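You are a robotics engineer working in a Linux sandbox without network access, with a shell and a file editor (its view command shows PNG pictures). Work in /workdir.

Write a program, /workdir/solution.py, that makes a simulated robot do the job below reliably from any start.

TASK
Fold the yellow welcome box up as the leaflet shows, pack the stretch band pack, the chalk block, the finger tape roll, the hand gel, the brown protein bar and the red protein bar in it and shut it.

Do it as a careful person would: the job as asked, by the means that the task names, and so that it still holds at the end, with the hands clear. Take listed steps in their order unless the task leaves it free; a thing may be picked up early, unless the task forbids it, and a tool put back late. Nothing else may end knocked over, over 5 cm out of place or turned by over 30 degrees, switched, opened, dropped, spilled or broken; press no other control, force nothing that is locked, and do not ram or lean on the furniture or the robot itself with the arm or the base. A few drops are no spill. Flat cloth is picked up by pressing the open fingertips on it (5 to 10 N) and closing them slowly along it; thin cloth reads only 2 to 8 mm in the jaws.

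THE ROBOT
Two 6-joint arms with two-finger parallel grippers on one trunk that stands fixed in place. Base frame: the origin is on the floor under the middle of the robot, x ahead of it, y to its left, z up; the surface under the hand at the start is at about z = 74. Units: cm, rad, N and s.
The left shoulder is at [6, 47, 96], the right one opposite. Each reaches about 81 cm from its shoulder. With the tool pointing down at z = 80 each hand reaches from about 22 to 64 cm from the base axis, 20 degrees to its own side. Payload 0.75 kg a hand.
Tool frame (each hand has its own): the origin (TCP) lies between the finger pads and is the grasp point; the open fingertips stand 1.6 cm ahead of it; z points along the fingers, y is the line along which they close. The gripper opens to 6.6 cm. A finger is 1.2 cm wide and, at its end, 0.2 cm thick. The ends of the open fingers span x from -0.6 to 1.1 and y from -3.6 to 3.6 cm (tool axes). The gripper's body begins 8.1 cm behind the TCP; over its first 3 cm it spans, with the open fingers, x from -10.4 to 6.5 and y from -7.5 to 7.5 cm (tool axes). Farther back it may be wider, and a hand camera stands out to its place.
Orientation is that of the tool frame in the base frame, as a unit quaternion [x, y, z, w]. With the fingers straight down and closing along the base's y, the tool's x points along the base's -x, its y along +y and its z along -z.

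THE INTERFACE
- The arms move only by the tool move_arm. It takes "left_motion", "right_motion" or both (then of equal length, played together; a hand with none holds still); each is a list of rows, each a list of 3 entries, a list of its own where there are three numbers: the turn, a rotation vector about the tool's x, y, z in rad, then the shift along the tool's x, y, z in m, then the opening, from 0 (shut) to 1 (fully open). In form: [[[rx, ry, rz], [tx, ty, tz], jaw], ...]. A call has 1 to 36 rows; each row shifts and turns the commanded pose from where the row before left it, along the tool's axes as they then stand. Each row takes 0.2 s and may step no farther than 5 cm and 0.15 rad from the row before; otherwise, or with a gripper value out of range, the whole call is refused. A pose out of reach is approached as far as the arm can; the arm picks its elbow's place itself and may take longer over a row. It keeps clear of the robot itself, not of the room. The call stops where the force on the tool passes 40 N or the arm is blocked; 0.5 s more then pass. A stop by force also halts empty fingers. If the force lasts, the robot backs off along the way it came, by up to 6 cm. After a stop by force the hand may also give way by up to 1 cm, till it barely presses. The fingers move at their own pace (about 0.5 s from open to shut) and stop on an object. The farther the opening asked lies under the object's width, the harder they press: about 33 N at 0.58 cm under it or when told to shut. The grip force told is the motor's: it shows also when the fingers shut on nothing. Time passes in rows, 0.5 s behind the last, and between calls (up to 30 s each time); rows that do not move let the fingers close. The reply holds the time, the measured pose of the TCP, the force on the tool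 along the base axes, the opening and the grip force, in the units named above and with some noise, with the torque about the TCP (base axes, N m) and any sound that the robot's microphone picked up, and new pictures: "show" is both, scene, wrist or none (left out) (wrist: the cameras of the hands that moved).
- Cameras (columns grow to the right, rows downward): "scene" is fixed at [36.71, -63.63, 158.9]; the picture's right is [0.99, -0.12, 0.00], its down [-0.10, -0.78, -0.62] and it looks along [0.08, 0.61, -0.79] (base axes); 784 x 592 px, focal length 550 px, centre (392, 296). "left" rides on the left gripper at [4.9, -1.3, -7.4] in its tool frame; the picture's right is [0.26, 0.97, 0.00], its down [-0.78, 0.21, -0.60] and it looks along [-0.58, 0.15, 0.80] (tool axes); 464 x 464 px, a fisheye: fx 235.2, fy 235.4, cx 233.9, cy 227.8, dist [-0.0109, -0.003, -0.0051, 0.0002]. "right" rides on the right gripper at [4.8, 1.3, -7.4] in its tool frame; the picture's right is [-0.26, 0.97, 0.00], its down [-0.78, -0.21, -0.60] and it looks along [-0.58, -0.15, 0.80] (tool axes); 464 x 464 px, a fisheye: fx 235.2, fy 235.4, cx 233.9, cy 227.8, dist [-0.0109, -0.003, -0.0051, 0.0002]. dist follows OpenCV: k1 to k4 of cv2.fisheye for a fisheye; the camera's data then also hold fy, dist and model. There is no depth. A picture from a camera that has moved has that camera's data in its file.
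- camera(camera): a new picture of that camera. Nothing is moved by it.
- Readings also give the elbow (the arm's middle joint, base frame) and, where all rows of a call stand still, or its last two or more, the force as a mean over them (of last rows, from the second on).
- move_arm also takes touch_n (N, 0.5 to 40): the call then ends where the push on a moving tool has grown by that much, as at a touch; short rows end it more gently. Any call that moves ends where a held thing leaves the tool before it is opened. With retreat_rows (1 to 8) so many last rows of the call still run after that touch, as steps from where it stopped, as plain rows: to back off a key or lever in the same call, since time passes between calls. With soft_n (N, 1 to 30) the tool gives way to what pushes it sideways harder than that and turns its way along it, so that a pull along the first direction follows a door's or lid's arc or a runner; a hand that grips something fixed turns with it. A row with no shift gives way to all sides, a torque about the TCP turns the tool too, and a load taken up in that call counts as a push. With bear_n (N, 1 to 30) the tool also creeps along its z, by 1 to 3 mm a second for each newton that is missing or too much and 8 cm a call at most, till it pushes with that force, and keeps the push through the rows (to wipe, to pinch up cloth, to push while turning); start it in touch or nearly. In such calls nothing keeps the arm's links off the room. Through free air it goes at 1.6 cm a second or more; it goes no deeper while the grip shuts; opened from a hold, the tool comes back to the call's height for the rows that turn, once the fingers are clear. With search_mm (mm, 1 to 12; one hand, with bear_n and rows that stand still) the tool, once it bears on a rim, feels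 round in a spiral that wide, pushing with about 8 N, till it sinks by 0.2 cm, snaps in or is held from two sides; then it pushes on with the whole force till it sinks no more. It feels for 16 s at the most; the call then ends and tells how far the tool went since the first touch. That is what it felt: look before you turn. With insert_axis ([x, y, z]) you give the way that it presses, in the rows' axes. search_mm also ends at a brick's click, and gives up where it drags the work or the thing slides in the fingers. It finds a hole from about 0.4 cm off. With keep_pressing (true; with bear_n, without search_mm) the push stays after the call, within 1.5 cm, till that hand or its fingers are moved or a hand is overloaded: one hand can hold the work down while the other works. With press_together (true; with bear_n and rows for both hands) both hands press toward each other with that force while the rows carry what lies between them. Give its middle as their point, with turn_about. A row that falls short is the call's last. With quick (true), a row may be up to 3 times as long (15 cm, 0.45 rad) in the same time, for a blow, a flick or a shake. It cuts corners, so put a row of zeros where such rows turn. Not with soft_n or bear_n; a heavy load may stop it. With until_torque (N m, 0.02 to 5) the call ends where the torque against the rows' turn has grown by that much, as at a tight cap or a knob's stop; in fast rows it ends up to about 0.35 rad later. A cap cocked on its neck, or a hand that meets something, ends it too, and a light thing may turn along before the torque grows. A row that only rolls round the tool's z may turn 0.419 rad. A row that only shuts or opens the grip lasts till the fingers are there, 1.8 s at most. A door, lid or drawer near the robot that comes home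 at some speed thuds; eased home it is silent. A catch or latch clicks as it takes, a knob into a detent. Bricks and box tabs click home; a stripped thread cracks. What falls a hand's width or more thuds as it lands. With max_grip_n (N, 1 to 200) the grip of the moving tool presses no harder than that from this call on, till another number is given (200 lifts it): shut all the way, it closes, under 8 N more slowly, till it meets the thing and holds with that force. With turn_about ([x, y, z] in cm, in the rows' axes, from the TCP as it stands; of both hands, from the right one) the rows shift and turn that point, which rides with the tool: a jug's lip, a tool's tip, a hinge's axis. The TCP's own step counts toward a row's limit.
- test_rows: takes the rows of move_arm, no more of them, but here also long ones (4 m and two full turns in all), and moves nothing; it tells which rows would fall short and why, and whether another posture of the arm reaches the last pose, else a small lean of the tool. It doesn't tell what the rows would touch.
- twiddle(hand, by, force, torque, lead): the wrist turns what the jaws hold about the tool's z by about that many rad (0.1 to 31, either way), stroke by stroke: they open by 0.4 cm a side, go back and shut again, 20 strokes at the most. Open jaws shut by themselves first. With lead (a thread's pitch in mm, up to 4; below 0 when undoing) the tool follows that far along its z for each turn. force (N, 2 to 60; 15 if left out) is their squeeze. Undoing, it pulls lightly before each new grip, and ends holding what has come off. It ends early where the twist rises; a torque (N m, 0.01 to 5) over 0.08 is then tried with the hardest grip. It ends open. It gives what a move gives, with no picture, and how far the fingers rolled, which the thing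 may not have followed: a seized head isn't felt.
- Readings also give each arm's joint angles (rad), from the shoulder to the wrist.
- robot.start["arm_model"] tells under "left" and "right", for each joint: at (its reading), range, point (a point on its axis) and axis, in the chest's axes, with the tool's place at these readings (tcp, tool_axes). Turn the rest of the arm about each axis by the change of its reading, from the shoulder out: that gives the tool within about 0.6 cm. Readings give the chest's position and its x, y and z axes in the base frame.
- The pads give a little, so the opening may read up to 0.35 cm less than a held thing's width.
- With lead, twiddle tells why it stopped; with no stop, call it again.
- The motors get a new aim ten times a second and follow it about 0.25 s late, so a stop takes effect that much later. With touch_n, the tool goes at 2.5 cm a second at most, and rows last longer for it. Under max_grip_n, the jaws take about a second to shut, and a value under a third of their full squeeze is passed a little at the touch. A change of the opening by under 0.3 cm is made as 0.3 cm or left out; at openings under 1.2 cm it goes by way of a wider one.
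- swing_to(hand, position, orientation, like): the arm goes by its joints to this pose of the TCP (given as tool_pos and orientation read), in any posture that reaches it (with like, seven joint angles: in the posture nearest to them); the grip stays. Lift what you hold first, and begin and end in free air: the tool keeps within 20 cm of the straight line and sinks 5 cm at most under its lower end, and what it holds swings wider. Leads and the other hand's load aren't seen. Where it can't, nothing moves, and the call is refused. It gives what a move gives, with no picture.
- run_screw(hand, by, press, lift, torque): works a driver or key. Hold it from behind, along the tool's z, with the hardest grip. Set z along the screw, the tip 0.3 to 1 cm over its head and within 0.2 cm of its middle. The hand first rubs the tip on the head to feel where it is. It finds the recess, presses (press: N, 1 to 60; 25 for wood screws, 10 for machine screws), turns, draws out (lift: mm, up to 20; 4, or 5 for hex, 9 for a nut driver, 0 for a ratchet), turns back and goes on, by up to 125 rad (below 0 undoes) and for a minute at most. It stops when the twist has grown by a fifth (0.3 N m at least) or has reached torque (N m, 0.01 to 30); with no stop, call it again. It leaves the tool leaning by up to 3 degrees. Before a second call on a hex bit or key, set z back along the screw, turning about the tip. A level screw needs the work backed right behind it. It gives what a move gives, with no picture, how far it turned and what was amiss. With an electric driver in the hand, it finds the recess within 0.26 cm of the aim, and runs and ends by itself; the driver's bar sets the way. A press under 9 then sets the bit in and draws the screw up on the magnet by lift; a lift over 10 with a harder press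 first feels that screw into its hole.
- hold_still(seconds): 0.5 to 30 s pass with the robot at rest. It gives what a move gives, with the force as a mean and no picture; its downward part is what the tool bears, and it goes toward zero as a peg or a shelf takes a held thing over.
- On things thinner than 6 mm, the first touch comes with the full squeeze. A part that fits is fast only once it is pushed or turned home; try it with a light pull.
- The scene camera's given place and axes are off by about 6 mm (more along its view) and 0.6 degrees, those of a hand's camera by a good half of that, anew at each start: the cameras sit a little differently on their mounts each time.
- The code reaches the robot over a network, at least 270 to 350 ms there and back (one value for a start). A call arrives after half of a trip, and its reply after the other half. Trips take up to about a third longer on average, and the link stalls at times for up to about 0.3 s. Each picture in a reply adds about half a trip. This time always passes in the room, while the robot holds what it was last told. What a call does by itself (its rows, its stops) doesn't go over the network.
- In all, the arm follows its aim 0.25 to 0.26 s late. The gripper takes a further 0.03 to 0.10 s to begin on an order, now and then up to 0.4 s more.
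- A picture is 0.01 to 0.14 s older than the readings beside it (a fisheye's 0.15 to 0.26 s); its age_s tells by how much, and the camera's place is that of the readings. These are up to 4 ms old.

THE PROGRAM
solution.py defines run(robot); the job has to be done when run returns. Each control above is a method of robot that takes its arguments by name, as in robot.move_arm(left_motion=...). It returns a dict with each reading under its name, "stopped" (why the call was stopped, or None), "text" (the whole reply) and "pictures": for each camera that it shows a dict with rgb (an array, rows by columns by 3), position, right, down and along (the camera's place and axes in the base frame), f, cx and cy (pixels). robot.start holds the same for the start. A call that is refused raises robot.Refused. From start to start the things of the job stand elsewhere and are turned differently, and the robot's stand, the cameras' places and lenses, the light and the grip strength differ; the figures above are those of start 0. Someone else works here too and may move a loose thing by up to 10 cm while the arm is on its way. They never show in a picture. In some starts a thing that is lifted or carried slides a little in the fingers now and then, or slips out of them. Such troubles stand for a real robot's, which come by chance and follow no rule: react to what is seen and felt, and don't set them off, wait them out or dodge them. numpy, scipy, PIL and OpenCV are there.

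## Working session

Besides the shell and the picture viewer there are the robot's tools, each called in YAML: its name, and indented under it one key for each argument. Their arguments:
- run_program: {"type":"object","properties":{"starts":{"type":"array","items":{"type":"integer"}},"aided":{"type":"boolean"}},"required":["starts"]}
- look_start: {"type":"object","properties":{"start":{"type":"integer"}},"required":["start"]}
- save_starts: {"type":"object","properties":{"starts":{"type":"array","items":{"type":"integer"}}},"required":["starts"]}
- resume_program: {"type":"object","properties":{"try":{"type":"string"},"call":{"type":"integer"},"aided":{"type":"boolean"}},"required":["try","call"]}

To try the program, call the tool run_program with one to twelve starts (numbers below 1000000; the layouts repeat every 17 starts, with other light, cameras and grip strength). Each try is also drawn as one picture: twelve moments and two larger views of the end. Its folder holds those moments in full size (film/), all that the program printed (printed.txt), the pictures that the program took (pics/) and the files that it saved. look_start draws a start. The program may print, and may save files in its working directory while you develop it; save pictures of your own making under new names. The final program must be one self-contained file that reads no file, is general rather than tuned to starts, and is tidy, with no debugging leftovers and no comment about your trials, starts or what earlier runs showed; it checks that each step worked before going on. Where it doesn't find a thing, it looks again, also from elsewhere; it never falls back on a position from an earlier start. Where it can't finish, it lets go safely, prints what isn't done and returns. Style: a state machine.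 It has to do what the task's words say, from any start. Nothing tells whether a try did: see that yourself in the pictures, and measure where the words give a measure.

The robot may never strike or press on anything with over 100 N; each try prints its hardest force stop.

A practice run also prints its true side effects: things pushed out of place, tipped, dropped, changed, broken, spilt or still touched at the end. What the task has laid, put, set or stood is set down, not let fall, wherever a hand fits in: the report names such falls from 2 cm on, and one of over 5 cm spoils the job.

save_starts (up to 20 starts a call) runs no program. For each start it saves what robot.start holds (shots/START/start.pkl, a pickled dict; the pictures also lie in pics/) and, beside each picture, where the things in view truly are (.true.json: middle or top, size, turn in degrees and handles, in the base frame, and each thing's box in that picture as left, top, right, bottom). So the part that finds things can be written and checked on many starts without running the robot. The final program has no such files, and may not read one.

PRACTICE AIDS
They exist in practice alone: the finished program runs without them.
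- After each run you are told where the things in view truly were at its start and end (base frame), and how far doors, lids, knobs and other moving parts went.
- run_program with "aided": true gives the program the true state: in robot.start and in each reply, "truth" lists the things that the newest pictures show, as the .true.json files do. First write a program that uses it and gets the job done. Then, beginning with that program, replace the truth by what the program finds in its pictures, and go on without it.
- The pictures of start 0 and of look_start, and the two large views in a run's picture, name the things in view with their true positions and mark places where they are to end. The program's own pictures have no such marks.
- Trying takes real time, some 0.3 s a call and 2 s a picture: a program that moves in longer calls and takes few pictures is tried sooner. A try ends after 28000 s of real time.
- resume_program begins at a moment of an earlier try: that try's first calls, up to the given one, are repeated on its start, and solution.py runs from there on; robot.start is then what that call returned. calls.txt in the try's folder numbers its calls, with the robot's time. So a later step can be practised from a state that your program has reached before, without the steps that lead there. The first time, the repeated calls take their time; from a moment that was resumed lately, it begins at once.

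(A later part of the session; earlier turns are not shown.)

```bash
cd /workdir && cat dev/box.py dev/plan.py
```

```text
CARD = 0.3
U, V = np.array([1.0, 0.0, 0.0]), np.array([0.0, 1.0, 0.0])


class Panel:
    """A convex piece of the blank, in the flat blank's axes; its hinge runs through pivot, and it lies toward out."""

    def __init__(self, parent, pivot, out, outline):
        self.parent = parent
        self.pivot = np.array([*pivot, CARD / 2])
        self.out = np.array([*out, 0.0])
        self.axis = np.cross(self.out, UP)
        outline = np.array(outline, float)
        self.outline = outline if cv2.contourArea(outline.astype(np.float32), True) > 0 else outline[::-1]
        along = np.roll(self.outline, -1, 0) - self.outline
        self.normals = along[:, ::-1] * [1, -1] / np.linalg.norm(along, axis=1)[:, None]
        self.offsets = (self.normals * self.outline).sum(1)
        self.width = ((self.outline - pivot) @ np.array(out)).max()

    def covers(self, uv):
        return (uv @ self.normals.T <= self.offsets).all(-1)


def lay_out_blank():
    def strip(half, v0, v1, taper=0.0):
        return [(-half, v0), (half, v0), (half - taper, v1), (taper - half, v1)]

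    panels = {'base': Panel(None, (0, 0), (0, 1), strip(10.65, -8.65, 8.65)),
              'front': Panel('base', (0, 8.65), (0, 1), strip(10.8, 8.65, 14.15)),
              'rim': Panel('front', (0, 14.15), (0, 1), strip(10.3, 14.15, 14.81)),
              'inner': Panel('rim', (0, 14.81), (0, 1), strip(10.3, 14.81, 20.15)),
              'back': Panel('base', (0, -8.65), (0, -1), strip(10.8, -8.65, -14.16)),
              'lid': Panel('back', (0, -14.16), (0, -1), strip(10.21, -14.16, -30.48)),
              'tuck': Panel('lid', (0, -30.48), (0, -1), strip(9.7, -30.48, -35.1, 1.0))}
    for side, s in (('near', -1), ('far', 1)):
        flip = np.array([s, 1])
        panels[side + ' side'] = Panel('base', (s * 10.65, 0), (s, 0),
                                       np.array([(10.65, -8.31), (16.15, -8.31), (16.15, 8.31), (10.65, 8.31)]) * flip)
        panels[side + ' wing'] = Panel('lid', (s * 10.21, -22.3), (s, 0), np.array(
            [(10.21, -14.7), (12.05, -15.4), (13.1, -16.6), (14.05, -18.15), (14.88, -20.2), (14.88, -27.9), (10.21, -29.9)]) * flip)
        panels[side + ' tab'] = Panel('inner', (s * 6.0, 20.15), (0, 1),
                                      np.array([(4.2, 20.15), (7.7, 20.15), (7.5, 20.45), (4.4, 20.45)]) * flip)
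        for end, t in (('front', 1), ('back', -1)):
            panels[f'{side} {end} ear'] = Panel(side + ' side', (s * 13.4, t * 8.31), (0, t), np.array(
                [(11.0, 8.31), (16.0, 8.31), (16.0, 12.1), (15.12, 14.3), (11.0, 14.3)]) * [s, t])
    return panels


PANELS = lay_out_blank()


def carried_by(name):
    return [name] + [n for key, panel in PANELS.items() if panel.parent == name for n in carried_by(key)]


def sample_edges(spacing=0.5):
    """Points along every panel's outline: {name: (points, outward normals, whether the edge is a crease)}."""
    samples = {}
    for name, panel in PANELS.items():
        points, normals = [], []
        for a, b, normal in zip(panel.outline, np.roll(panel.outline, -1, 0), panel.normals):
            n = int(np.linalg.norm(b - a) / spacing)
            points += [a + (b - a) * (k + 0.5) / n for k in range(n)]
            normals += [normal] * n
        points, normals = np.array(points), np.array(normals)
        joined = [other for key, other in PANELS.items() if key == panel.parent or other.parent == name]
        crease = np.any([other.covers(points + normals * 0.02) for other in joined], 0)
        samples[name] = (np.c_[points, np.full(len(points), CARD / 2)], np.c_[normals, np.zeros(len(points))], crease)
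    return samples


EDGES = sample_edges()


class Box:
    """The box's pose (origin under the middle of its floor, v toward its front) and its folds in degrees."""

    def __init__(self, R, p, folds=None):
        self.R, self.p = np.array(R, float), np.array(p, float)
        self.folds = MappingProxyType({name: 0.0 for name in PANELS} if folds is None else dict(folds))

    def __call__(self, u, v=None, z=0.0):
        return self.p + self.R @ (u if v is None else np.array([u, v, z], float))

    def folded(self, folds):
        return Box(self.R, self.p, {**self.folds, **folds})

    @property
    def yaw(self):
        return np.degrees(np.arctan2(self.R[1, 0], self.R[0, 0]))

    @cached_property
    def frames(self):
        """For each panel the turn and shift that take it from the flat blank to where it is."""
        frames = {}
        for name, panel in PANELS.items():
            R, t = frames.get(panel.parent, (self.R, self.p))
            r = spin(panel.axis, self.folds[name])
            frames[name] = (R @ r, R @ (panel.pivot - r @ panel.pivot) + t)
        return frames

    @cached_property
    def heights(self):
        return {name: (PANELS[name].outline @ R[2, :2]).max() + t[2] for name, (R, t) in self.frames.items()}

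    @property
    def top(self):
        """The height that a hand has to pass over; a raised lid is gone round instead."""
        lid = carried_by('back') if self.folds['back'] > 35 and self.folds['lid'] < 45 else ()
        return max(height for name, height in self.heights.items() if name not in lid)

    def depth(self, eye, rays):
        """How far along each ray the first panel lies."""
        nearest = np.full(len(rays), np.inf)
        for name, (R, t) in self.frames.items():
            start, way = (eye - t) @ R, rays @ R
            far = (CARD / 2 - start[2]) / np.where(np.abs(way[:, 2]) < 1e-6, 1e-6, way[:, 2])
            hit = (far > 0) & PANELS[name].covers(start[:2] + way[:, :2] * far[:, None])
            nearest = np.where(hit, np.minimum(nearest, far), nearest)
        return nearest


ARM_REACH = 60.2
WRIST = 20.0
STAND_FRONT, STAND_TOP = 19.5, 83.8
FAR_LIMIT = 64.0
ENOUGH, TOO_TIGHT = 1.5, -0.6
FINGER_BALLS = np.array([[0.3, 0.4, 0.0, 0.7], [0.2, 0.9, -1.6, 1.2], [0, 1.4, -3.7, 1.8], [0, 1.6, -6.0, 2.2]])
BODY_BALLS = np.array([[0, y, -8.9, 2.7] for y in (-5.7, -2.9, 0, 2.9, 5.7)]
                      + [[4.9, 0, -8.3, 2.5], [-5, 0, -12.3, 2.3], [-8.2, 0, -11, 3.1],
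                         [0, 0, -13, 3.8], [0, 0, -17, 3.4], [0, 0, -WRIST, 3.7]])
TIP_BALLS = 4


def balls(arm, poses):
    """Balls (x, y, z, radius) that wrap the hand and forearm in each pose; those at the fingertips come first."""
    out = []
    for R, p, jaw, _ in poses:
        finger = FINGER_BALLS + [0, jaw / 2, 0, 0]
        hand = np.vstack([np.stack([finger, finger * [1, -1, 1, 1]], 1).reshape(-1, 4), BODY_BALLS])
        hand[:, :3] = hand[:, :3] @ R.T + p
        span = hand[-1, :3] - arm.kin.shoulder
        rise = np.sqrt(max(ARM_REACH ** 2 - span @ span, 0)) / 2
        toward_elbow = unit(UP * rise - span / 2)
        out.append(np.vstack([hand] + [np.r_[hand[-1, :3] + toward_elbow * d, 3.2] for d in (6, 12, 18)]))
    return np.array(out)


def gap_between(a, b):
    a, b = a.reshape(-1, 4), b.reshape(-1, 4)
    return (np.linalg.norm(a[:, None, :3] - b[:, :3], axis=-1) - a[:, None, 3] - b[:, 3]).min()


def gap_to_box(body, box, skip=()):
    body, gap = body.reshape(-1, 4), np.inf
    for name, (R, t) in box.frames.items():
        panel = PANELS[name]
        if name not in skip and box.heights[name] > TABLE + 0.8:
            own = (body[:, :3] - t) @ R
            beside = (own[:, :2] @ panel.normals.T - panel.offsets).max(1).clip(0)
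            gap = min(gap, (np.hypot(beside, own[:, 2] - CARD / 2) - body[:, 3]).min() - CARD / 2)
    return gap


def margins(arm, poses, box, skip=(), far=FAR_LIMIT):
    """What is to spare, in cm, in reach and toward the table, the robot's stand, the leaflet and the box."""
    body = balls(arm, poses)
    upper = body[:, TIP_BALLS:].reshape(-1, 4)
    wrists = np.array([p - R[:, 2] * WRIST for R, p, _, _ in poses])
    off_stand = np.hypot((upper[:, 0] - STAND_FRONT).clip(0), (upper[:, 2] - STAND_TOP).clip(0))
    return np.array([(ARM_REACH - np.linalg.norm(wrists - arm.kin.shoulder, axis=1).max() - 1.0) * 0.7,
                     (upper[:, 2] - upper[:, 3]).min() - TABLE,
                     (off_stand - upper[:, 3]).min(),
                     far - (upper[:, 0] + upper[:, 3] - 0.5 * (upper[:, 2] - TABLE)).max(),
                     gap_to_box(body, box, skip)])


def followable(arm, poses):
    q = arm.kin.solve(*poses[0][:2])[0]
    for R, p, _, load in poses:
        q, miss = arm.kin.inverse(R, p, q)
        if miss > 0.02 or q[1] + max(arm.give(q, load)[1], 0.02) > 1.16 or q[4] < 0.22 or abs(q[5]) > 2.98:
            return False
    return True


class Candidate:
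    """One way for an arm to do something; its poses are worked out and checked only when asked for."""

    def __init__(self, arm, option, poses_of, box, limits):
        self.arm, self.option, self.poses_of, self.box, self.limits = arm, option, poses_of, box, limits

    @cached_property
    def poses(self):
        return self.poses_of(*self.option)

    @cached_property
    def spare(self):
        ends = self.poses[::max(1, len(self.poses) - 1)]
        approach = [above(pose, self.box, part) for pose in ends for part in (0.25, 0.6)]
        return margins(self.arm, self.poses + approach, self.box, **self.limits).min()

    @cached_property
    def body(self):
        return balls(self.arm, self.poses + [above(pose, self.box) for pose in self.poses])

    @cached_property
    def followable(self):
        return followable(self.arm, self.poses)


def candidates(arm, options, poses_of, box, **limits):
    return [Candidate(arm, option, poses_of, box, limits) for option in options]


def choose(dislike, *groups):
    """One candidate from each group: the least disliked ones that leave enough room, to each other as well."""
    best, best_rating = None, -np.inf
    rated = [(dislike(*(value for one in team for value in one.option)), team) for team in product(*groups)]
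    for cost, team in sorted(rated, key=lambda entry: entry[0]):
        needed = max(best_rating + cost, TOO_TIGHT)
        if needed >= ENOUGH:
            break
        if all(one.spare > needed for one in team):
            spare = min([one.spare for one in team] + [gap_between(a.body, b.body) - 1.5 for a, b in combinations(team, 2)])
            if spare > needed and all(one.followable for one in team):
                best, best_rating = team, min(spare, ENOUGH) - cost
    if best is None:
        raise Setback('a place is out of reach')
    return [value for one in best for value in one.option]


def above(pose, box, part=1.0):
    """The pose drawn up, and a little back along the fingers, till they clear the box."""
    lowest = min((pose.p + pose.R @ lowest_corner(pose.R, y))[2] for y in (-3.3, 3.3))
    rise = max(0.0, max(TABLE + 8.5, box.top + 2.5) - lowest) * part
    slant = pose.R[:, 2] * [1, 1, 0]
    return Pose(pose.R, pose.p + (UP - slant * min(1.0, 0.3 / max(np.linalg.norm(slant), 1e-6))) * rise, pose.jaw)


class Hinge:
    """A panel's hinge as it lies in the room: out points along the unfolded panel, up the way it folds."""

    def __init__(self, box, name):
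        panel = PANELS[name]
        R, t = box.frames[panel.parent]
        self.middle, self.axis, self.out, self.up = R @ panel.pivot + t, R @ panel.axis, R @ panel.out, R @ UP
        self.width = panel.width
        self.length = np.ptp(panel.outline @ panel.axis[:2])

    def radial(self, degrees):
        return spin(self.axis, degrees) @ self.out

    def point(self, along, radius, degrees, behind=0.0):
        """A point beside the panel's back when it is folded by so many degrees."""
        return self.middle + self.axis * along + self.radial(degrees) * radius - self.radial(degrees + 90) * behind

    def tool(self, arm, tilt, lean, flip=1):
        """Jaws across a level hinge, leant along it away from the shoulder and tilted about it; and the outer finger."""
        away = self.axis * np.sign(self.axis @ (self.middle - arm.kin.shoulder))
        R = spin(self.axis, tilt) @ tool_axes(leaning(away, lean), x=-away * flip)
        return R, np.sign(R[:, 1] @ self.out)

    def torque(self, degrees, rest):
        """About what the crease resists with, in N cm."""
        return CREASE_TORQUE * self.length * np.clip((degrees - rest) / (18 + 0.6 * max(rest, 0)), 0, 1)


CREASE_TORQUE = 1.1


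def rest_after(peak):
    return 0.63 * (peak - 10)


def peak_for(rest):
    return rest / 0.63 + 10


FINGER_TIP = np.array([[-0.1, 0.0, 1.6], [0.95, 0.0, 1.6], [0.95, 0.2, 1.6], [-0.1, 0.2, 1.6]])
FINGER_TAPER = np.array([[-0.3, 0.0, -1], [0.14, 0.0, -1], [0.14, 0.5, -1], [-0.3, 0.5, -1]])


def tip_against(R, finger, point, push, edgeward, depth):
    """Where a fingertip's middle lies when the finger, so deep inside a panel's free edge, pushes on it at a point."""
    mirror = np.array([1, finger, 1])
    corners = ((FINGER_TIP - FINGER_TIP.mean(0)) * mirror) @ R.T
    taper = (FINGER_TAPER * mirror) @ R.T
    hull = np.vstack([corners, corners + taper * (depth / (taper @ edgeward).clip(0.6))[:, None]])
    return point - push * (hull @ push).max()


def with_tip_at(R, jaw, finger, tip, force=(0, 0, 0)):
    reach = R @ ((FINGER_TIP.mean(0) + [0, jaw / 2, 0]) * [1, finger, 1])
    return Pose(R, tip - reach, float(jaw), np.r_[force, np.cross(reach, force)])
```

```bash
cd /workdir && cat dev/hands.py
```

```text
DIG = 15.0
FINGER_BALL_COUNT = 2 * len(FINGER_BALLS)


class Hands:
    """Both hands and what they know of the box: getting about, looking, sliding the card and holding it down."""

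    def __init__(self, robot):
        self.rig = Rig(robot)
        self.left, self.right = self.rig.arms
        self.box = flat_box(40, -8, 0)
        self.holder = self.placed = None
        self.ease = 0.0

    def other(self, arm):
        return self.right if arm is self.left else self.left

    def move(self, ways, **options):
        if not self.rig.move(ways, **options):
            raise Setback('an arm was stopped')

    def go(self, arm, *way, **options):
        self.move({arm: way}, **options)

    def note_folds(self, folds):
        self.box = self.box.folded(folds)

    def lift(self, arm):
        if arm is self.holder:
            self.holder = None
        self.rig.go(arm, Pose(), above(Pose(*arm.aim, arm.jaw), self.box))
        if arm.lost:
            self.rig.swing(arm, arm.R, arm.p + UP * 1.5)

    def travel(self, arm, pose):
        """Go to a pose over the top of everything; the other hand makes room if it is in the way."""
        if arm.lost or arm is self.holder:
            self.lift(arm)
        start, goal = above(Pose(*arm.aim, arm.jaw), self.box), above(pose, self.box)
        q0, q1 = arm.kin.inverse(start.R, start.p, arm.q)[0], arm.kin.solve(goal.R, goal.p)[0]
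        stages = np.linspace(0, 1, 3 + int(np.abs(q1 - q0).max() / 0.27))[1:-1]
        way = [start] + [above(Pose(*arm.kin.forward(q0 + (q1 - q0) * t), pose.jaw), self.box) for t in stages] + [goal, pose]
        other = self.other(arm)
        if gap_between(balls(arm, way[1:]), balls(other, [Pose(*other.aim, other.jaw)])) < 0.7:
            self.park(other)
        self.go(arm, *way, turn=0.14)

    def park(self, arm):
        p = np.array([33, np.sign(arm.kin.shoulder[1]) * 32, TABLE + 20])
        if np.linalg.norm(arm.aim[1] - p) > 1:
            self.travel(arm, Pose(tool_axes(-UP, x=-level(p - arm.kin.shoulder)), p, FULL_OPENING))

    def sight_blank(self, arm):
        """Fits of the flat blank in pictures from several postures, for the calibration."""
        self.park(self.other(arm))
        side, shots, mounts = np.sign(arm.kin.shoulder[1]), [], []
        for (u, v, z), lean, bank, roll in (((0, 5, 15), 10, 0, 0), ((-8, 2, 11), 0, 15, 60),
                                            ((6, 8, 12), 30, -15, -50), ((8, -6, 11), 35, 10, 30)):
            p = self.box(u, v * side - 6, z)
            away = level(p - arm.kin.shoulder)
            R = spin(away, bank * side) @ tool_axes(leaning(away, lean), x=-away) @ spin(UP, roll * side)
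            beyond = np.linalg.norm(p - R[:, 2] * WRIST - arm.kin.shoulder) - ARM_REACH + 2.5
            self.travel(arm, Pose(R, p - away * max(beyond, 0), FULL_OPENING))
            picture = self.rig.picture(arm)
            shots.append((View(picture), arm.told[0], arm.q_now))
            mounts.append(find_mount(picture, arm))
        arm.camera_shift = np.median([mount for mount in mounts if mount is not None] or [np.zeros(3)], 0)
        sightings = []
        for view, R, q in shots:
            view.eye = view.eye + R @ arm.camera_shift
            seen, agreement, covariance = fit_outline(view, search_box([view], self.box, 4.5, 5), LOOSE)
            if agreement > 0.7:
                sightings.append((arm, q, seen, covariance))
        if len(sightings) < 3:
            raise Setback(f'the {arm.name} camera does not find the blank')
        arm.table_tint = table_tint([view for view, _, _ in shots], self.box)
        return sightings

    def calibrate(self):
        for arm in self.rig.arms:
            arm.offset, arm.camera_turn = np.zeros(6), np.eye(3)
            arm.read(self.rig.reply)
            arm.rebase()
        self.box = calibrate(self.rig.arms, self.sight_blank(self.left) + self.sight_blank(self.right), self.box)
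        for arm in self.rig.arms:
            arm.read(self.rig.reply)
            arm.rebase()

    def view(self, arm):
        return arm.view(self.rig.picture(arm))

    def view_down(self, arm, point, height=13):
        """A picture from over a point of the table."""
        away = level(point - arm.kin.shoulder)

        def poses(lean, back):
            return [Pose(tool_axes(leaning(away, lean), x=-away), point + UP * height + away * (4 - back), FULL_OPENING)]
        options = product(range(10, 50, 5), (0, 4, 8, 12))
        option = choose(lambda lean, back: lean / 100 + back / 10, candidates(arm, options, poses, self.box))
        self.travel(arm, poses(*option)[0])
        return self.view(arm)

    def locate(self, view, folds=()):
        """Bring the box's place and these folds up to date from a picture; tells how far the box has moved."""
        def fitted(box):
            box, agreement, _ = fit_outline(view, box)
            for name in folds:
                box = box.folded({name: measure_fold(view, box, name)})
            if folds:
                box, agreement, _ = fit_outline(view, box, reaches=(10, 7, 5, 4))
            return agreement, flat_box(*box.p[:2], box.yaw, box.folds)
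        agreement, box = fitted(self.box)
        if agreement < 0.6:
            better, elsewhere = fitted(search_box([view], self.box, 12, 30))
            if better > agreement + 0.15:
                agreement, box = better, elsewhere
        if agreement < 0.45:
            raise Setback('the box is not seen as expected')
        moved = max(np.linalg.norm(box(u, v) - self.box(u, v)) for u, v in product((-10, 10), (-8, 8)))
        self.box = box
        return moved

    def survey(self, arm, u, v, folds=()):
        self.locate(self.view_down(arm, self.box(u, v)), folds)

    def confirm(self, arm):
        """A last look before the hand goes to work."""
        if self.locate(self.view(arm)) > 2.0:
            raise Setback('the box has moved')

    def pressing(self, arm, point, lean, roll, bank=0.0, force=0.0):
        away = level(point - arm.kin.shoulder)
        R = spin(away, bank) @ tool_axes(leaning(away, lean), x=-away) @ spin(UP, roll)
        return touching(R, point, force=-UP * force)

    def drag(self, goal, spots, traction):
        """Slide the card to a goal with a fingertip of each hand on it, at spots {arm: (u, v)}.

        The card follows only a share {arm: traction} of a finger's way, so the fingers go farther. Gives the shares found."""
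        start = self.box
        turn = (goal.yaw - start.yaw + 180) % 360 - 180
        ways, tracks = {}, {}
        for arm, spot in spots.items():
            shift = goal(*spot) - start(*spot)
            slip = unit(shift) * min(np.linalg.norm(shift) * (1 / traction[arm] - 1) + 0.15, 6.0)
            tracks[arm] = track = [flat_box(*(start.p + (goal.p - start.p) * t)[:2], start.yaw + turn * t)(*spot, CARD)
                                   + slip * (t - 0.5) for t in np.linspace(0, 1, 9)]

            def poses(lean, roll, k=0):
                return [self.pressing(arm, track[k], lean, roll)]
            option = choose(lambda lean, roll: lean / 200 - min(0, margins(arm, poses(lean, roll, -1), goal).min() - 1),
                            candidates(arm, product(range(10, 41, 5), (-30, 0, 30)), poses, start))
            first = poses(*option)[0]
            ways[arm] = [first] + [touching(first.R, point - UP * 0.1, force=unit(shift) * 4.5 * (k > 0) - UP * 9)
                                   for k, point in enumerate(track)]
            self.travel(arm, above(first, start))
        self.confirm(self.right)
        self.move({arm: [raised(way[0], 1.0)] for arm, way in ways.items()})
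        self.move({arm: way[:2] for arm, way in ways.items()}, step=0.6)
        self.move({arm: way[2:] for arm, way in ways.items()}, step=2.0)
        self.box = goal
        lifted = {arm: raised(Pose(arm.aim[0], arm.p, 0.0), 1.0) for arm in ways}
        self.move({arm: [pose, above(pose, self.box)] for arm, pose in lifted.items()})
        self.survey(self.right, 0, -14)
        strokes = {arm: track[-1] - track[0] for arm, track in tracks.items()}
        return {arm: np.clip(((self.box(*spots[arm]) - start(*spots[arm])) @ stroke + 3 * traction[arm]) / (stroke @ stroke + 3), 0.4, 1)
                for arm, stroke in strokes.items()}

    def place(self, place):
        """Bring the card to a place (x, y, yaw) on the table, unless it lies there."""
        x, y, yaw = place
        spots = {self.left: (0, 0) if self.box.folds['front'] > 10 else (-2, 12), self.right: (0, -22)}
        turning = abs(self.box.yaw - yaw) * 0.3 / max(np.linalg.norm(self.box.p[:2] - [x, y]), 1)
        traction = dict.fromkeys(spots, np.interp(turning, (0, 1), (0.97, 0.68)))
        for slack in (1.8 if place == self.placed else 1.0, 0.9, 1.0, 1.2, 1.5, 2.0):
            if np.linalg.norm(self.box.p[:2] - [x, y]) < slack and abs(self.box.yaw - yaw) < 2.5 * slack:
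                self.placed = place
                return
            if slack < 2.0:
                traction = self.drag(flat_box(x, y, yaw, self.box.folds), spots, traction)
        raise Setback('the card does not slide to its place')

    def set_to_work(self, arm, options, poses, skip, dislike, panel, unease, force, later=None):
        """Bring a hand over the start of its work, and press a flat panel down with the other where unease(point) is least."""
        other, force = self.other(arm), force - self.ease
        corners = PANELS[panel].outline
        spots = product(*[np.linspace(low + 1.9, high - 1.9, 8) for low, high in zip(corners.min(0), corners.max(0))])
        points = [self.box(*spot, CARD) for spot in spots]
        works = candidates(arm, options, lambda *option: poses(*option, count=6), self.box, skip=skip)
        works = sorted((work for work in works if work.spare > TOO_TIGHT),
                       key=lambda work: dislike(*work.option) - min(work.spare, ENOUGH))[:24]
        uneases = {(work.option, k): unease(point, *work.option) for work in works for k, point in enumerate(points)}
        likely = sorted(range(len(points)), key=lambda k: min((uneases[work.option, k] for work in works), default=0)
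                        + max(0, np.linalg.norm((points[k] - other.kin.shoulder)[:2]) - 67) / 3)[:21]

        def hold(k, lean, roll, bank, push=0.0):
            return self.pressing(other, points[k] - UP * 0.1 * (push > 0), lean, roll, bank, push)

        def cost(*values):
            option, (k, lean, roll, bank) = values[:-4], values[-4:]
            return dislike(*option) + uneases[option, k] + lean / 200 + 0.5 * (lean > 40) + abs(roll) / 500 + abs(bank) / 100
        holds = candidates(other, product(likely, range(10, 48, 6), range(-90, 91, 30), (-15, 0, 15)),
                           lambda *option: [hold(*option, force)], later or self.box)
        values = choose(cost, works, holds)
        option, grip = values[:-4], values[-4:]
        self.travel(arm, above(poses(*option, count=6)[0], self.box))
        self.travel(other, raised(hold(*grip), 0.8))
        pressed = self.rig.go(other, hold(*grip), hold(*grip, force - 9), step=0.5, rest=1)
        missing = np.clip(force - np.linalg.norm(other.force), -5, 10)
        if not (pressed and self.rig.go(other, hold(*grip, force - 9 + missing))):
            self.ease = min(self.ease + 2, 6)
            raise Setback('the holding hand was stopped')
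        self.holder = other
        self.confirm(arm)
        return option


class Folder(Hands):
    """The folds."""

    def start_flap(self, arm, name, along, tilt, lean, flip, width, jaw, thrust):
        """Raise a flat flap by friction, with a fingertip pushed hard against its edge, till the crease takes a set.

        Gives how far from its expected place the edge was felt, or None if the finger slipped off."""
        hinge, holder = Hinge(self.box, name), self.holder
        R, outer = hinge.tool(arm, -tilt, lean, flip)

        def pose(angle, push, outside=0.0, down=0.0):
            lift = hinge.radial(angle + 90) * hinge.torque(angle, 0) / width * (push > 0)
            force = lift - hinge.radial(angle) * push - UP * down
            return touching(R, hinge.point(along, width + outside, angle, CARD / 2), jaw, outer, force)
        self.go(arm, raised(pose(0, 0, 1.2), 0.7))
        self.go(arm, pose(0, 0, 1.2, 3), pose(0, 5, -0.15, 3), step=0.7, rest=1)
        miss = arm.p - pose(0, 0).p
        felt = miss - hinge.axis * (miss @ hinge.axis)
        hinge.middle = hinge.middle + felt
        holding = Pose(load=holder.load)
        bracing = Pose(load=holding.load + np.r_[hinge.out * thrust * 0.3, 0, 0, 0])
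        self.move({arm: [pose(0, 0, 0.5, 3), pose(0, 0, 0.5, DIG), pose(0, thrust, 0, DIG)],
                   holder: [holding] * 3 + [bracing]}, step=0.7)
        self.go(arm, *[pose(angle, thrust) for angle in (4, 14, 25, 36)], step=1.2)
        slipped = (arm.aim[1] - arm.p) @ hinge.radial(36) > 1.1
        self.move({arm: [pose(22, thrust / 2), pose(12, 0, 1.2)], holder: [holding]}, step=0.8)
        if slipped:
            return None
        self.note_folds({name: np.degrees(0.9 / width)})
        return felt

    def sweep_poses(self, arm, name, peak, along, tilt, lean, flip, width, jaw, count):
        """Poses in which the outer finger's pad gets under a flap's raised edge and takes it over to a peak angle."""
        hinge, rest = Hinge(self.box, name), self.box.folds[name]
        R, outer = hinge.tool(arm, -tilt, lean, flip)
        flush = 88 - tilt
        first = min(width * np.sin(np.radians(min(rest, 90))), 1.7)
        poses = []
        for angle in np.linspace(rest, peak, count):
            depth = max(first, np.interp(angle, (30, flush), (0.0, 1.7)))
            tip = hinge.point(along, width, angle, CARD / 2) - hinge.radial(max(angle, flush)) * depth
            push = hinge.radial(angle + 90) * hinge.torque(angle, rest) / (width - depth * (angle > flush))
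            thrust = -hinge.radial(angle) * np.interp(angle, (30, 60), (4, 0)) - UP * 3 * (tip[2] < TABLE + 0.3)
            poses.append(touching(R, tip, jaw, outer, push + thrust))
        return [Pose(R, poses[0].p + hinge.out * 1.2, jaw, poses[0].load * [0, 0, 1, 0, 0, 0])] + poses

    def fold_flap(self, arm, name, alongs, panel, peak, hold=31, width=None, press=0, dwell=0, jaw=FULL_OPENING, slant=10):
        """Fold a flap about its level hinge to a peak angle, from which it springs back part of the way."""
        width = width or PANELS[name].width
        hinge = Hinge(self.box, name)

        def poses(*option, count):
            return self.sweep_poses(arm, name, peak, *option, width, jaw, count)

        def dislike(along, tilt, lean, flip):
            return alongs.index(along) / 10 + abs(tilt - slant) / 20 + lean / 100 - flip / 10

        def unease(point, along, *_):
            edge, lift = hinge.point(along, width, 0), hinge.torque(90, 0) / width
            centre = ((point * hold - edge * lift) / (hold - lift) - self.box.p) @ self.box.R
            tipping = (PANELS[panel].normals @ centre[:2] - PANELS[panel].offsets).max()
            return abs((point - edge) @ hinge.axis) / 12 + max(0, tipping + 0.7)
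        option = self.set_to_work(arm, product(alongs, (slant, 15), range(0, 46, 5), (1, -1)), poses, carried_by(name),
                                  dislike, panel, unease, hold)
        for thrust in (10.0, 13.0, 16.0):
            felt = self.start_flap(arm, name, *option, width, jaw, thrust) if self.box.folds[name] < 3 else np.zeros(3)
            if felt is not None:
                break
            self.lift(arm)
            self.confirm(arm)
        else:
            raise Setback(f'the finger slips off the {name}')
        way = [pose._replace(p=pose.p + felt) for pose in poses(*option, count=15)]
        self.go(arm, way[0], step=1.5)
        self.go(arm, *way[1:], step=0.8)
        if press:
            self.go(arm, Pose(load=arm.load * (1 + press / np.linalg.norm(arm.load[:3]))))
        if dwell:
            self.rig.wait(dwell)
        self.note_folds({name: max(self.box.folds[name], rest_after(peak))})
        self.go(arm, *[raised(pose, 0.3) for pose in poses(*option, count=5)[:0:-1]], step=1.5)
        self.lift(arm)

    def ear_poses(self, name, angles, z, flip):
        """Poses in which the jaws hold an ear by its top edge as it goes round its upright hinge."""
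        hinge = Hinge(self.box.folded({PANELS[name].parent: 88}), name)
        return [with_tip_at(tool_axes(z, y=hinge.radial(angle + 90) * flip), 0.0, 0, hinge.point(0, 3.6, angle) + UP * 1.1)
                for angle in angles]

    def turn_ear(self, arm, name, peak):
        rest = self.box.folds[name]
        away = Hinge(self.box, name).middle - arm.kin.shoulder

        def poses(lean, flip, count):
            way = self.ear_poses(name, np.linspace(rest, peak, count), leaning(away, lean), flip)
            return [way[0]._replace(jaw=4.5)] + way
        lean, flip = self.set_to_work(arm, product(range(0, 16, 5), (-1, 1)), poses, carried_by(PANELS[name].parent),
                                      lambda lean, flip: lean / 12, 'base',
                                      lambda point, *_: np.linalg.norm(point - self.box.p) / 20, 28)
        way = poses(lean, flip, count=13)
        self.go(arm, way[0], step=2)
        self.grip_card(arm, way[1], name)
        self.go(arm, *way[2:], step=1.0)
        self.rig.wait(10)
        self.note_folds({name: rest_after(peak)})
        back = self.ear_poses(name, np.linspace(peak, rest_after(peak), 6), leaning(away, lean), flip)
        self.go(arm, *back, back[-1]._replace(jaw=3.0), rest=2, step=1.5, max_grip_n=200)
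        self.lift(arm)

    def grip_card(self, arm, pose, name):
        self.go(arm, pose, rest=3, max_grip_n=20)
        if not 0.1 < arm.opening < 0.8:
            raise Setback(f'the jaws miss the {name}')

    def roll_poses(self, arm, along, lean, count, last=243):
        """Poses in which the inner finger stands the front wall up and rolls the inner wall over, the outer one behind the wall."""
        front = Hinge(self.box, 'front')
        rest = self.box.folds['front']
        poses = []
        for total in np.linspace(rest - 8, last, count):
            box = self.box.folded({'front': min(total, 91), 'rim': np.clip(total - 91, 0, 90), 'inner': max(total - 181, 0)})
            hinge, angle = Hinge(box, 'inner'), box.folds['inner']
            R, outer = front.tool(arm, -np.interp(total, (45, 110), (30, 0)), lean)
            point, push = hinge.point(along, 3.7, angle, CARD / 2), hinge.radial(angle + 90)
            tip = tip_against(R, -outer, point, push, hinge.radial(angle), 1.6 * (total < 130))
            span = (front.middle - tip) @ front.out + np.interp(total, (170, 215), (1.3, 0.25))
            force = (-front.out * np.interp(total, (rest, 91, 110, 150, 190), (0, 3, 4, 2, 0))
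                     - UP * np.interp(total, (91, 120, 180, 205), (0, 6, 8, 10)))
            poses.append(with_tip_at(R, np.clip(span, 0, FULL_OPENING), -outer, tip, force))
        return poses

    def roll_front(self, arm):
        option = self.set_to_work(arm, product((0, -2, 2), range(0, 31, 5)),
                                  lambda *option, count: self.roll_poses(arm, *option, count + 3, 190), carried_by('front'),
                                  lambda along, lean: abs(along) / 10 + lean / 100, 'base',
                                  lambda point, *_: abs((point - self.box.p) @ self.box.R[:, 0]) / 8, 31)
        way = self.roll_poses(arm, *option, 25)
        self.go(arm, way[0])
        self.go(arm, *way[1:19], step=0.9)
        self.lift(self.other(arm))
        self.go(arm, *way[19:], step=0.9)
        self.squeeze_front(arm)

    def squeeze_front(self, arm):
        """With the jaws astride the front wall: bring the inner wall upright and draw its tabs into their slots."""
        hinge = Hinge(self.box, 'front')
        arm.rebase()
        tip = arm.p + arm.R[:, 2] * 1.6
        p = arm.p + hinge.out * ((hinge.middle - tip) @ hinge.out - 0.33) + UP * (TABLE + 1.4 - tip[2])
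        self.go(arm, Pose(p=p, jaw=0.0), rest=4, step=0.3)
        arm.rebase()
        self.rig.go(arm, Pose(load=np.r_[-UP * 25, 0, 0, 0]), rest=2)
        self.rig.go(arm, Pose(), Pose(jaw=FULL_OPENING), rest=1)
        self.note_folds({name: 90.0 for name in ('front', 'rim', 'inner', 'near side', 'far side', 'near front ear', 'far front ear')})
        self.lift(arm)

    def press_rim(self, arm, along):
        def poses(lean, force=0.0):
            R = tool_axes(leaning(-self.box.R[:, 1], lean), x=self.box.R[:, 1])
            return [touching(R, self.box(along, 8.05, 5.85), force=-UP * force)]
        option = choose(lambda lean: lean / 10, candidates(arm, product(range(0, 30, 5)), poses, self.box, skip=carried_by('front')))
        self.travel(arm, above(poses(*option)[0], self.box))
        self.confirm(arm)
        self.go(arm, raised(poses(*option)[0], 0.8))
        self.rig.settle(arm)
        self.rig.go(arm, *poses(*option), *poses(*option, force=22.0), step=0.5, rest=1)
        self.lift(arm)

    def pinch_poses(self, arm, angles, along, lean):
        """Poses in which the jaws hold the tuck flap as the lid and back wall rise by these angles."""
        poses = []
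        for angle in angles:
            lid = min(angle * 0.6, 17)
            box = self.box.folded({'back': angle - lid * 0.75, 'lid': lid})
            R, _ = Hinge(box.folded({'back': 0}), 'lid').tool(arm, angle + box.folds['tuck'] - 90, lean)
            poses.append(with_tip_at(R, 0.0, 0, Hinge(box, 'tuck').point(along, 2.6, box.folds['tuck'])))
        return poses

    def lid_poses(self, arm, states):
        """Poses in which the shut fingers push on the lid's outside, for back wall and lid angles and depths from its edge."""
        away = level(level(self.box(0, -10) - arm.kin.shoulder) + self.box.R[:, 1])
        poses = []
        for back, lid, depth in states:
            R = tool_axes(leaning(away, np.interp(back + lid, (40, 120), (35, 46))), x=-away)
            hinge = Hinge(self.box.folded({'back': back}), 'lid')
            point, push = hinge.point(0, hinge.width - depth, lid, CARD / 2), hinge.radial(lid + 90)
            tips = [tip_against(R, finger, point, push, hinge.radial(lid), depth) for finger in (-1, 1)]
            poses.append(with_tip_at(R, 0.0, 0, min(tips, key=lambda tip: tip @ push), push))
        return poses

    def behind(self, pose, distance):
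        return Pose(pose.R, pose.p - self.box.R[:, 1] * distance, pose.jaw)

    def raise_back(self, arm):
        """Lift the lid by its tuck flap till a finger fits under it, then push it on till the back wall stands."""
        def pinch(along, lean, count):
            way = self.pinch_poses(arm, np.linspace(0, 64, count), along, lean)
            return [way[0]._replace(jaw=5.0)] + way
        option = self.set_to_work(arm, product((0, 3), range(0, 31, 10)), pinch, carried_by('back'),
                                  lambda along, lean: along / 10 + lean / 100, 'base',
                                  lambda point, *_: np.linalg.norm(point - self.box(0, 3)) / 8, 16,
                                  self.box.folded({'back': 90, 'lid': 22}))
        if self.box.folds['back'] < 12:
            way = pinch(*option, count=9)
            self.go(arm, way[0]._replace(p=way[0].p - way[0].R[:, 2] * 4), way[0], step=2)
            self.grip_card(arm, way[1], 'tuck flap')
            self.go(arm, *way[2:], step=1.5)
            self.go(arm, *way[8:3:-1], way[4]._replace(jaw=5.0), rest=2, max_grip_n=200)
            self.note_folds({'back': 18, 'lid': 0})
            self.lift(arm)
        way = self.lid_poses(arm, [(10, 0, 1), (20, 2, 1.5), (30, 5, 2.5), (45, 8, 3.5), (60, 10, 6), (75, 12, 8), (88, 13, 8), (90, 17, 8)])
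        self.travel(arm, self.behind(way[0], 6))
        self.go(arm, *way, step=1.5)
        self.rig.wait(3)
        self.note_folds({'back': 45, 'lid': 0})
        self.go(arm, *way[:1:-1], self.behind(way[2], 7), step=2.5)

    def brace_pose(self, end, height):
        """The pose in which the open fingertips touch the front (1) or back (-1) wall from outside."""
        outward = self.box.R[:, 1] * end
        R = tool_axes(leaning(-outward, 47), x=outward)
        return Pose(R, self.box(0, end * 8.8, height) - R @ np.array([-0.1, 0, 1.6]), FULL_OPENING)

    def corner_pose(self, lid, tuck, push=0.0, hover=0.0):
        """The pose in which one fingertip lies on the lid and the other on the tuck flap, astride their crease."""
        hinge = Hinge(self.box.folded({'back': 90, 'lid': lid}), 'tuck')
        upper, lower = hinge.point(0, -2.6, 0, CARD / 2 + hover), hinge.point(0, 2.6, tuck, CARD / 2)
        R = tool_axes(np.cross(unit(upper - lower), hinge.axis), x=-self.box.R[:, 0])
        force = hinge.radial(tuck + 90) * push + hinge.up * (hover < 0.5)
        return Pose(R, (upper + lower) / 2 - R @ lowest_corner(R), np.linalg.norm(upper - lower), np.r_[force, 0, 0, 0])

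    def tuck_lid_in(self, front, rear):
        """One hand brings the lid over; the other takes it by its corner and leads the tuck flap in behind the front wall."""
        self.travel(front, self.behind(raised(self.brace_pose(1, 3.2), 6), -2))
        self.confirm(front)
        brace = self.brace_pose(1, 3.2)
        self.go(front, self.behind(brace, -1), self.behind(brace, -0.1), step=1.5)
        low = min(self.box.folds['back'] - 10, 28)
        way = self.lid_poses(rear, [(low, 0, 2.5), (45, 8, 3.5), (60, 18, 5), (75, 28, 6), (86, 38, 7), (90, 48, 7), (90, 55, 8), (90, 61, 8)])
        self.travel(rear, self.behind(way[0], 6))
        self.note_folds({'back': 90, 'lid': 61})
        self.go(rear, *way, step=1.5)
        tuck = self.box.folds['tuck']
        corner = self.corner_pose(62, tuck, hover=0.8)
        self.go(front, self.behind(raised(brace, 3), -5), self.behind(raised(corner, 3), -9), self.behind(raised(corner, 3), -2))
        self.go(front, corner, self.corner_pose(65, tuck + 4, 0.5, 0.3), step=1)
        brace = self.brace_pose(-1, 1.5)
        self.go(rear, self.behind(raised(way[-1], 2), 6), self.behind(raised(brace, 5), 5), self.behind(brace, 2))
        self.go(rear, brace, step=0.7)
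        states = [(66, 90, 2.5), (67, 112, 5), (73, 112, 5), (79, 112, 5), (81, 85, 0)]
        way = [self.corner_pose(*state) for state in states]
        self.go(front, *way, self.behind(raised(way[-1], 1), -2), self.behind(raised(way[-1], 5), -3), step=0.6)
        self.note_folds({'back': 88, 'lid': 83, 'tuck': 90})
        self.go(rear, self.behind(brace, 3), self.behind(raised(brace, 9), 7))

    def press_lid(self, arm):
        """Press the lid down with one finger till the other one rests on the front wall."""
        def pose(force=0.0):
            return touching(tool_axes(-UP, x=-self.box.R[:, 0]), self.box(0, 6.7, 5.8), 3.0, force=-UP * force)
        self.travel(arm, above(pose(), self.box))
        self.go(arm, raised(pose(), 2.6))
        self.go(arm, pose(), pose(8), step=0.6, rest=2)
        self.note_folds({'back': 88, 'lid': 92})
        self.lift(arm)
```

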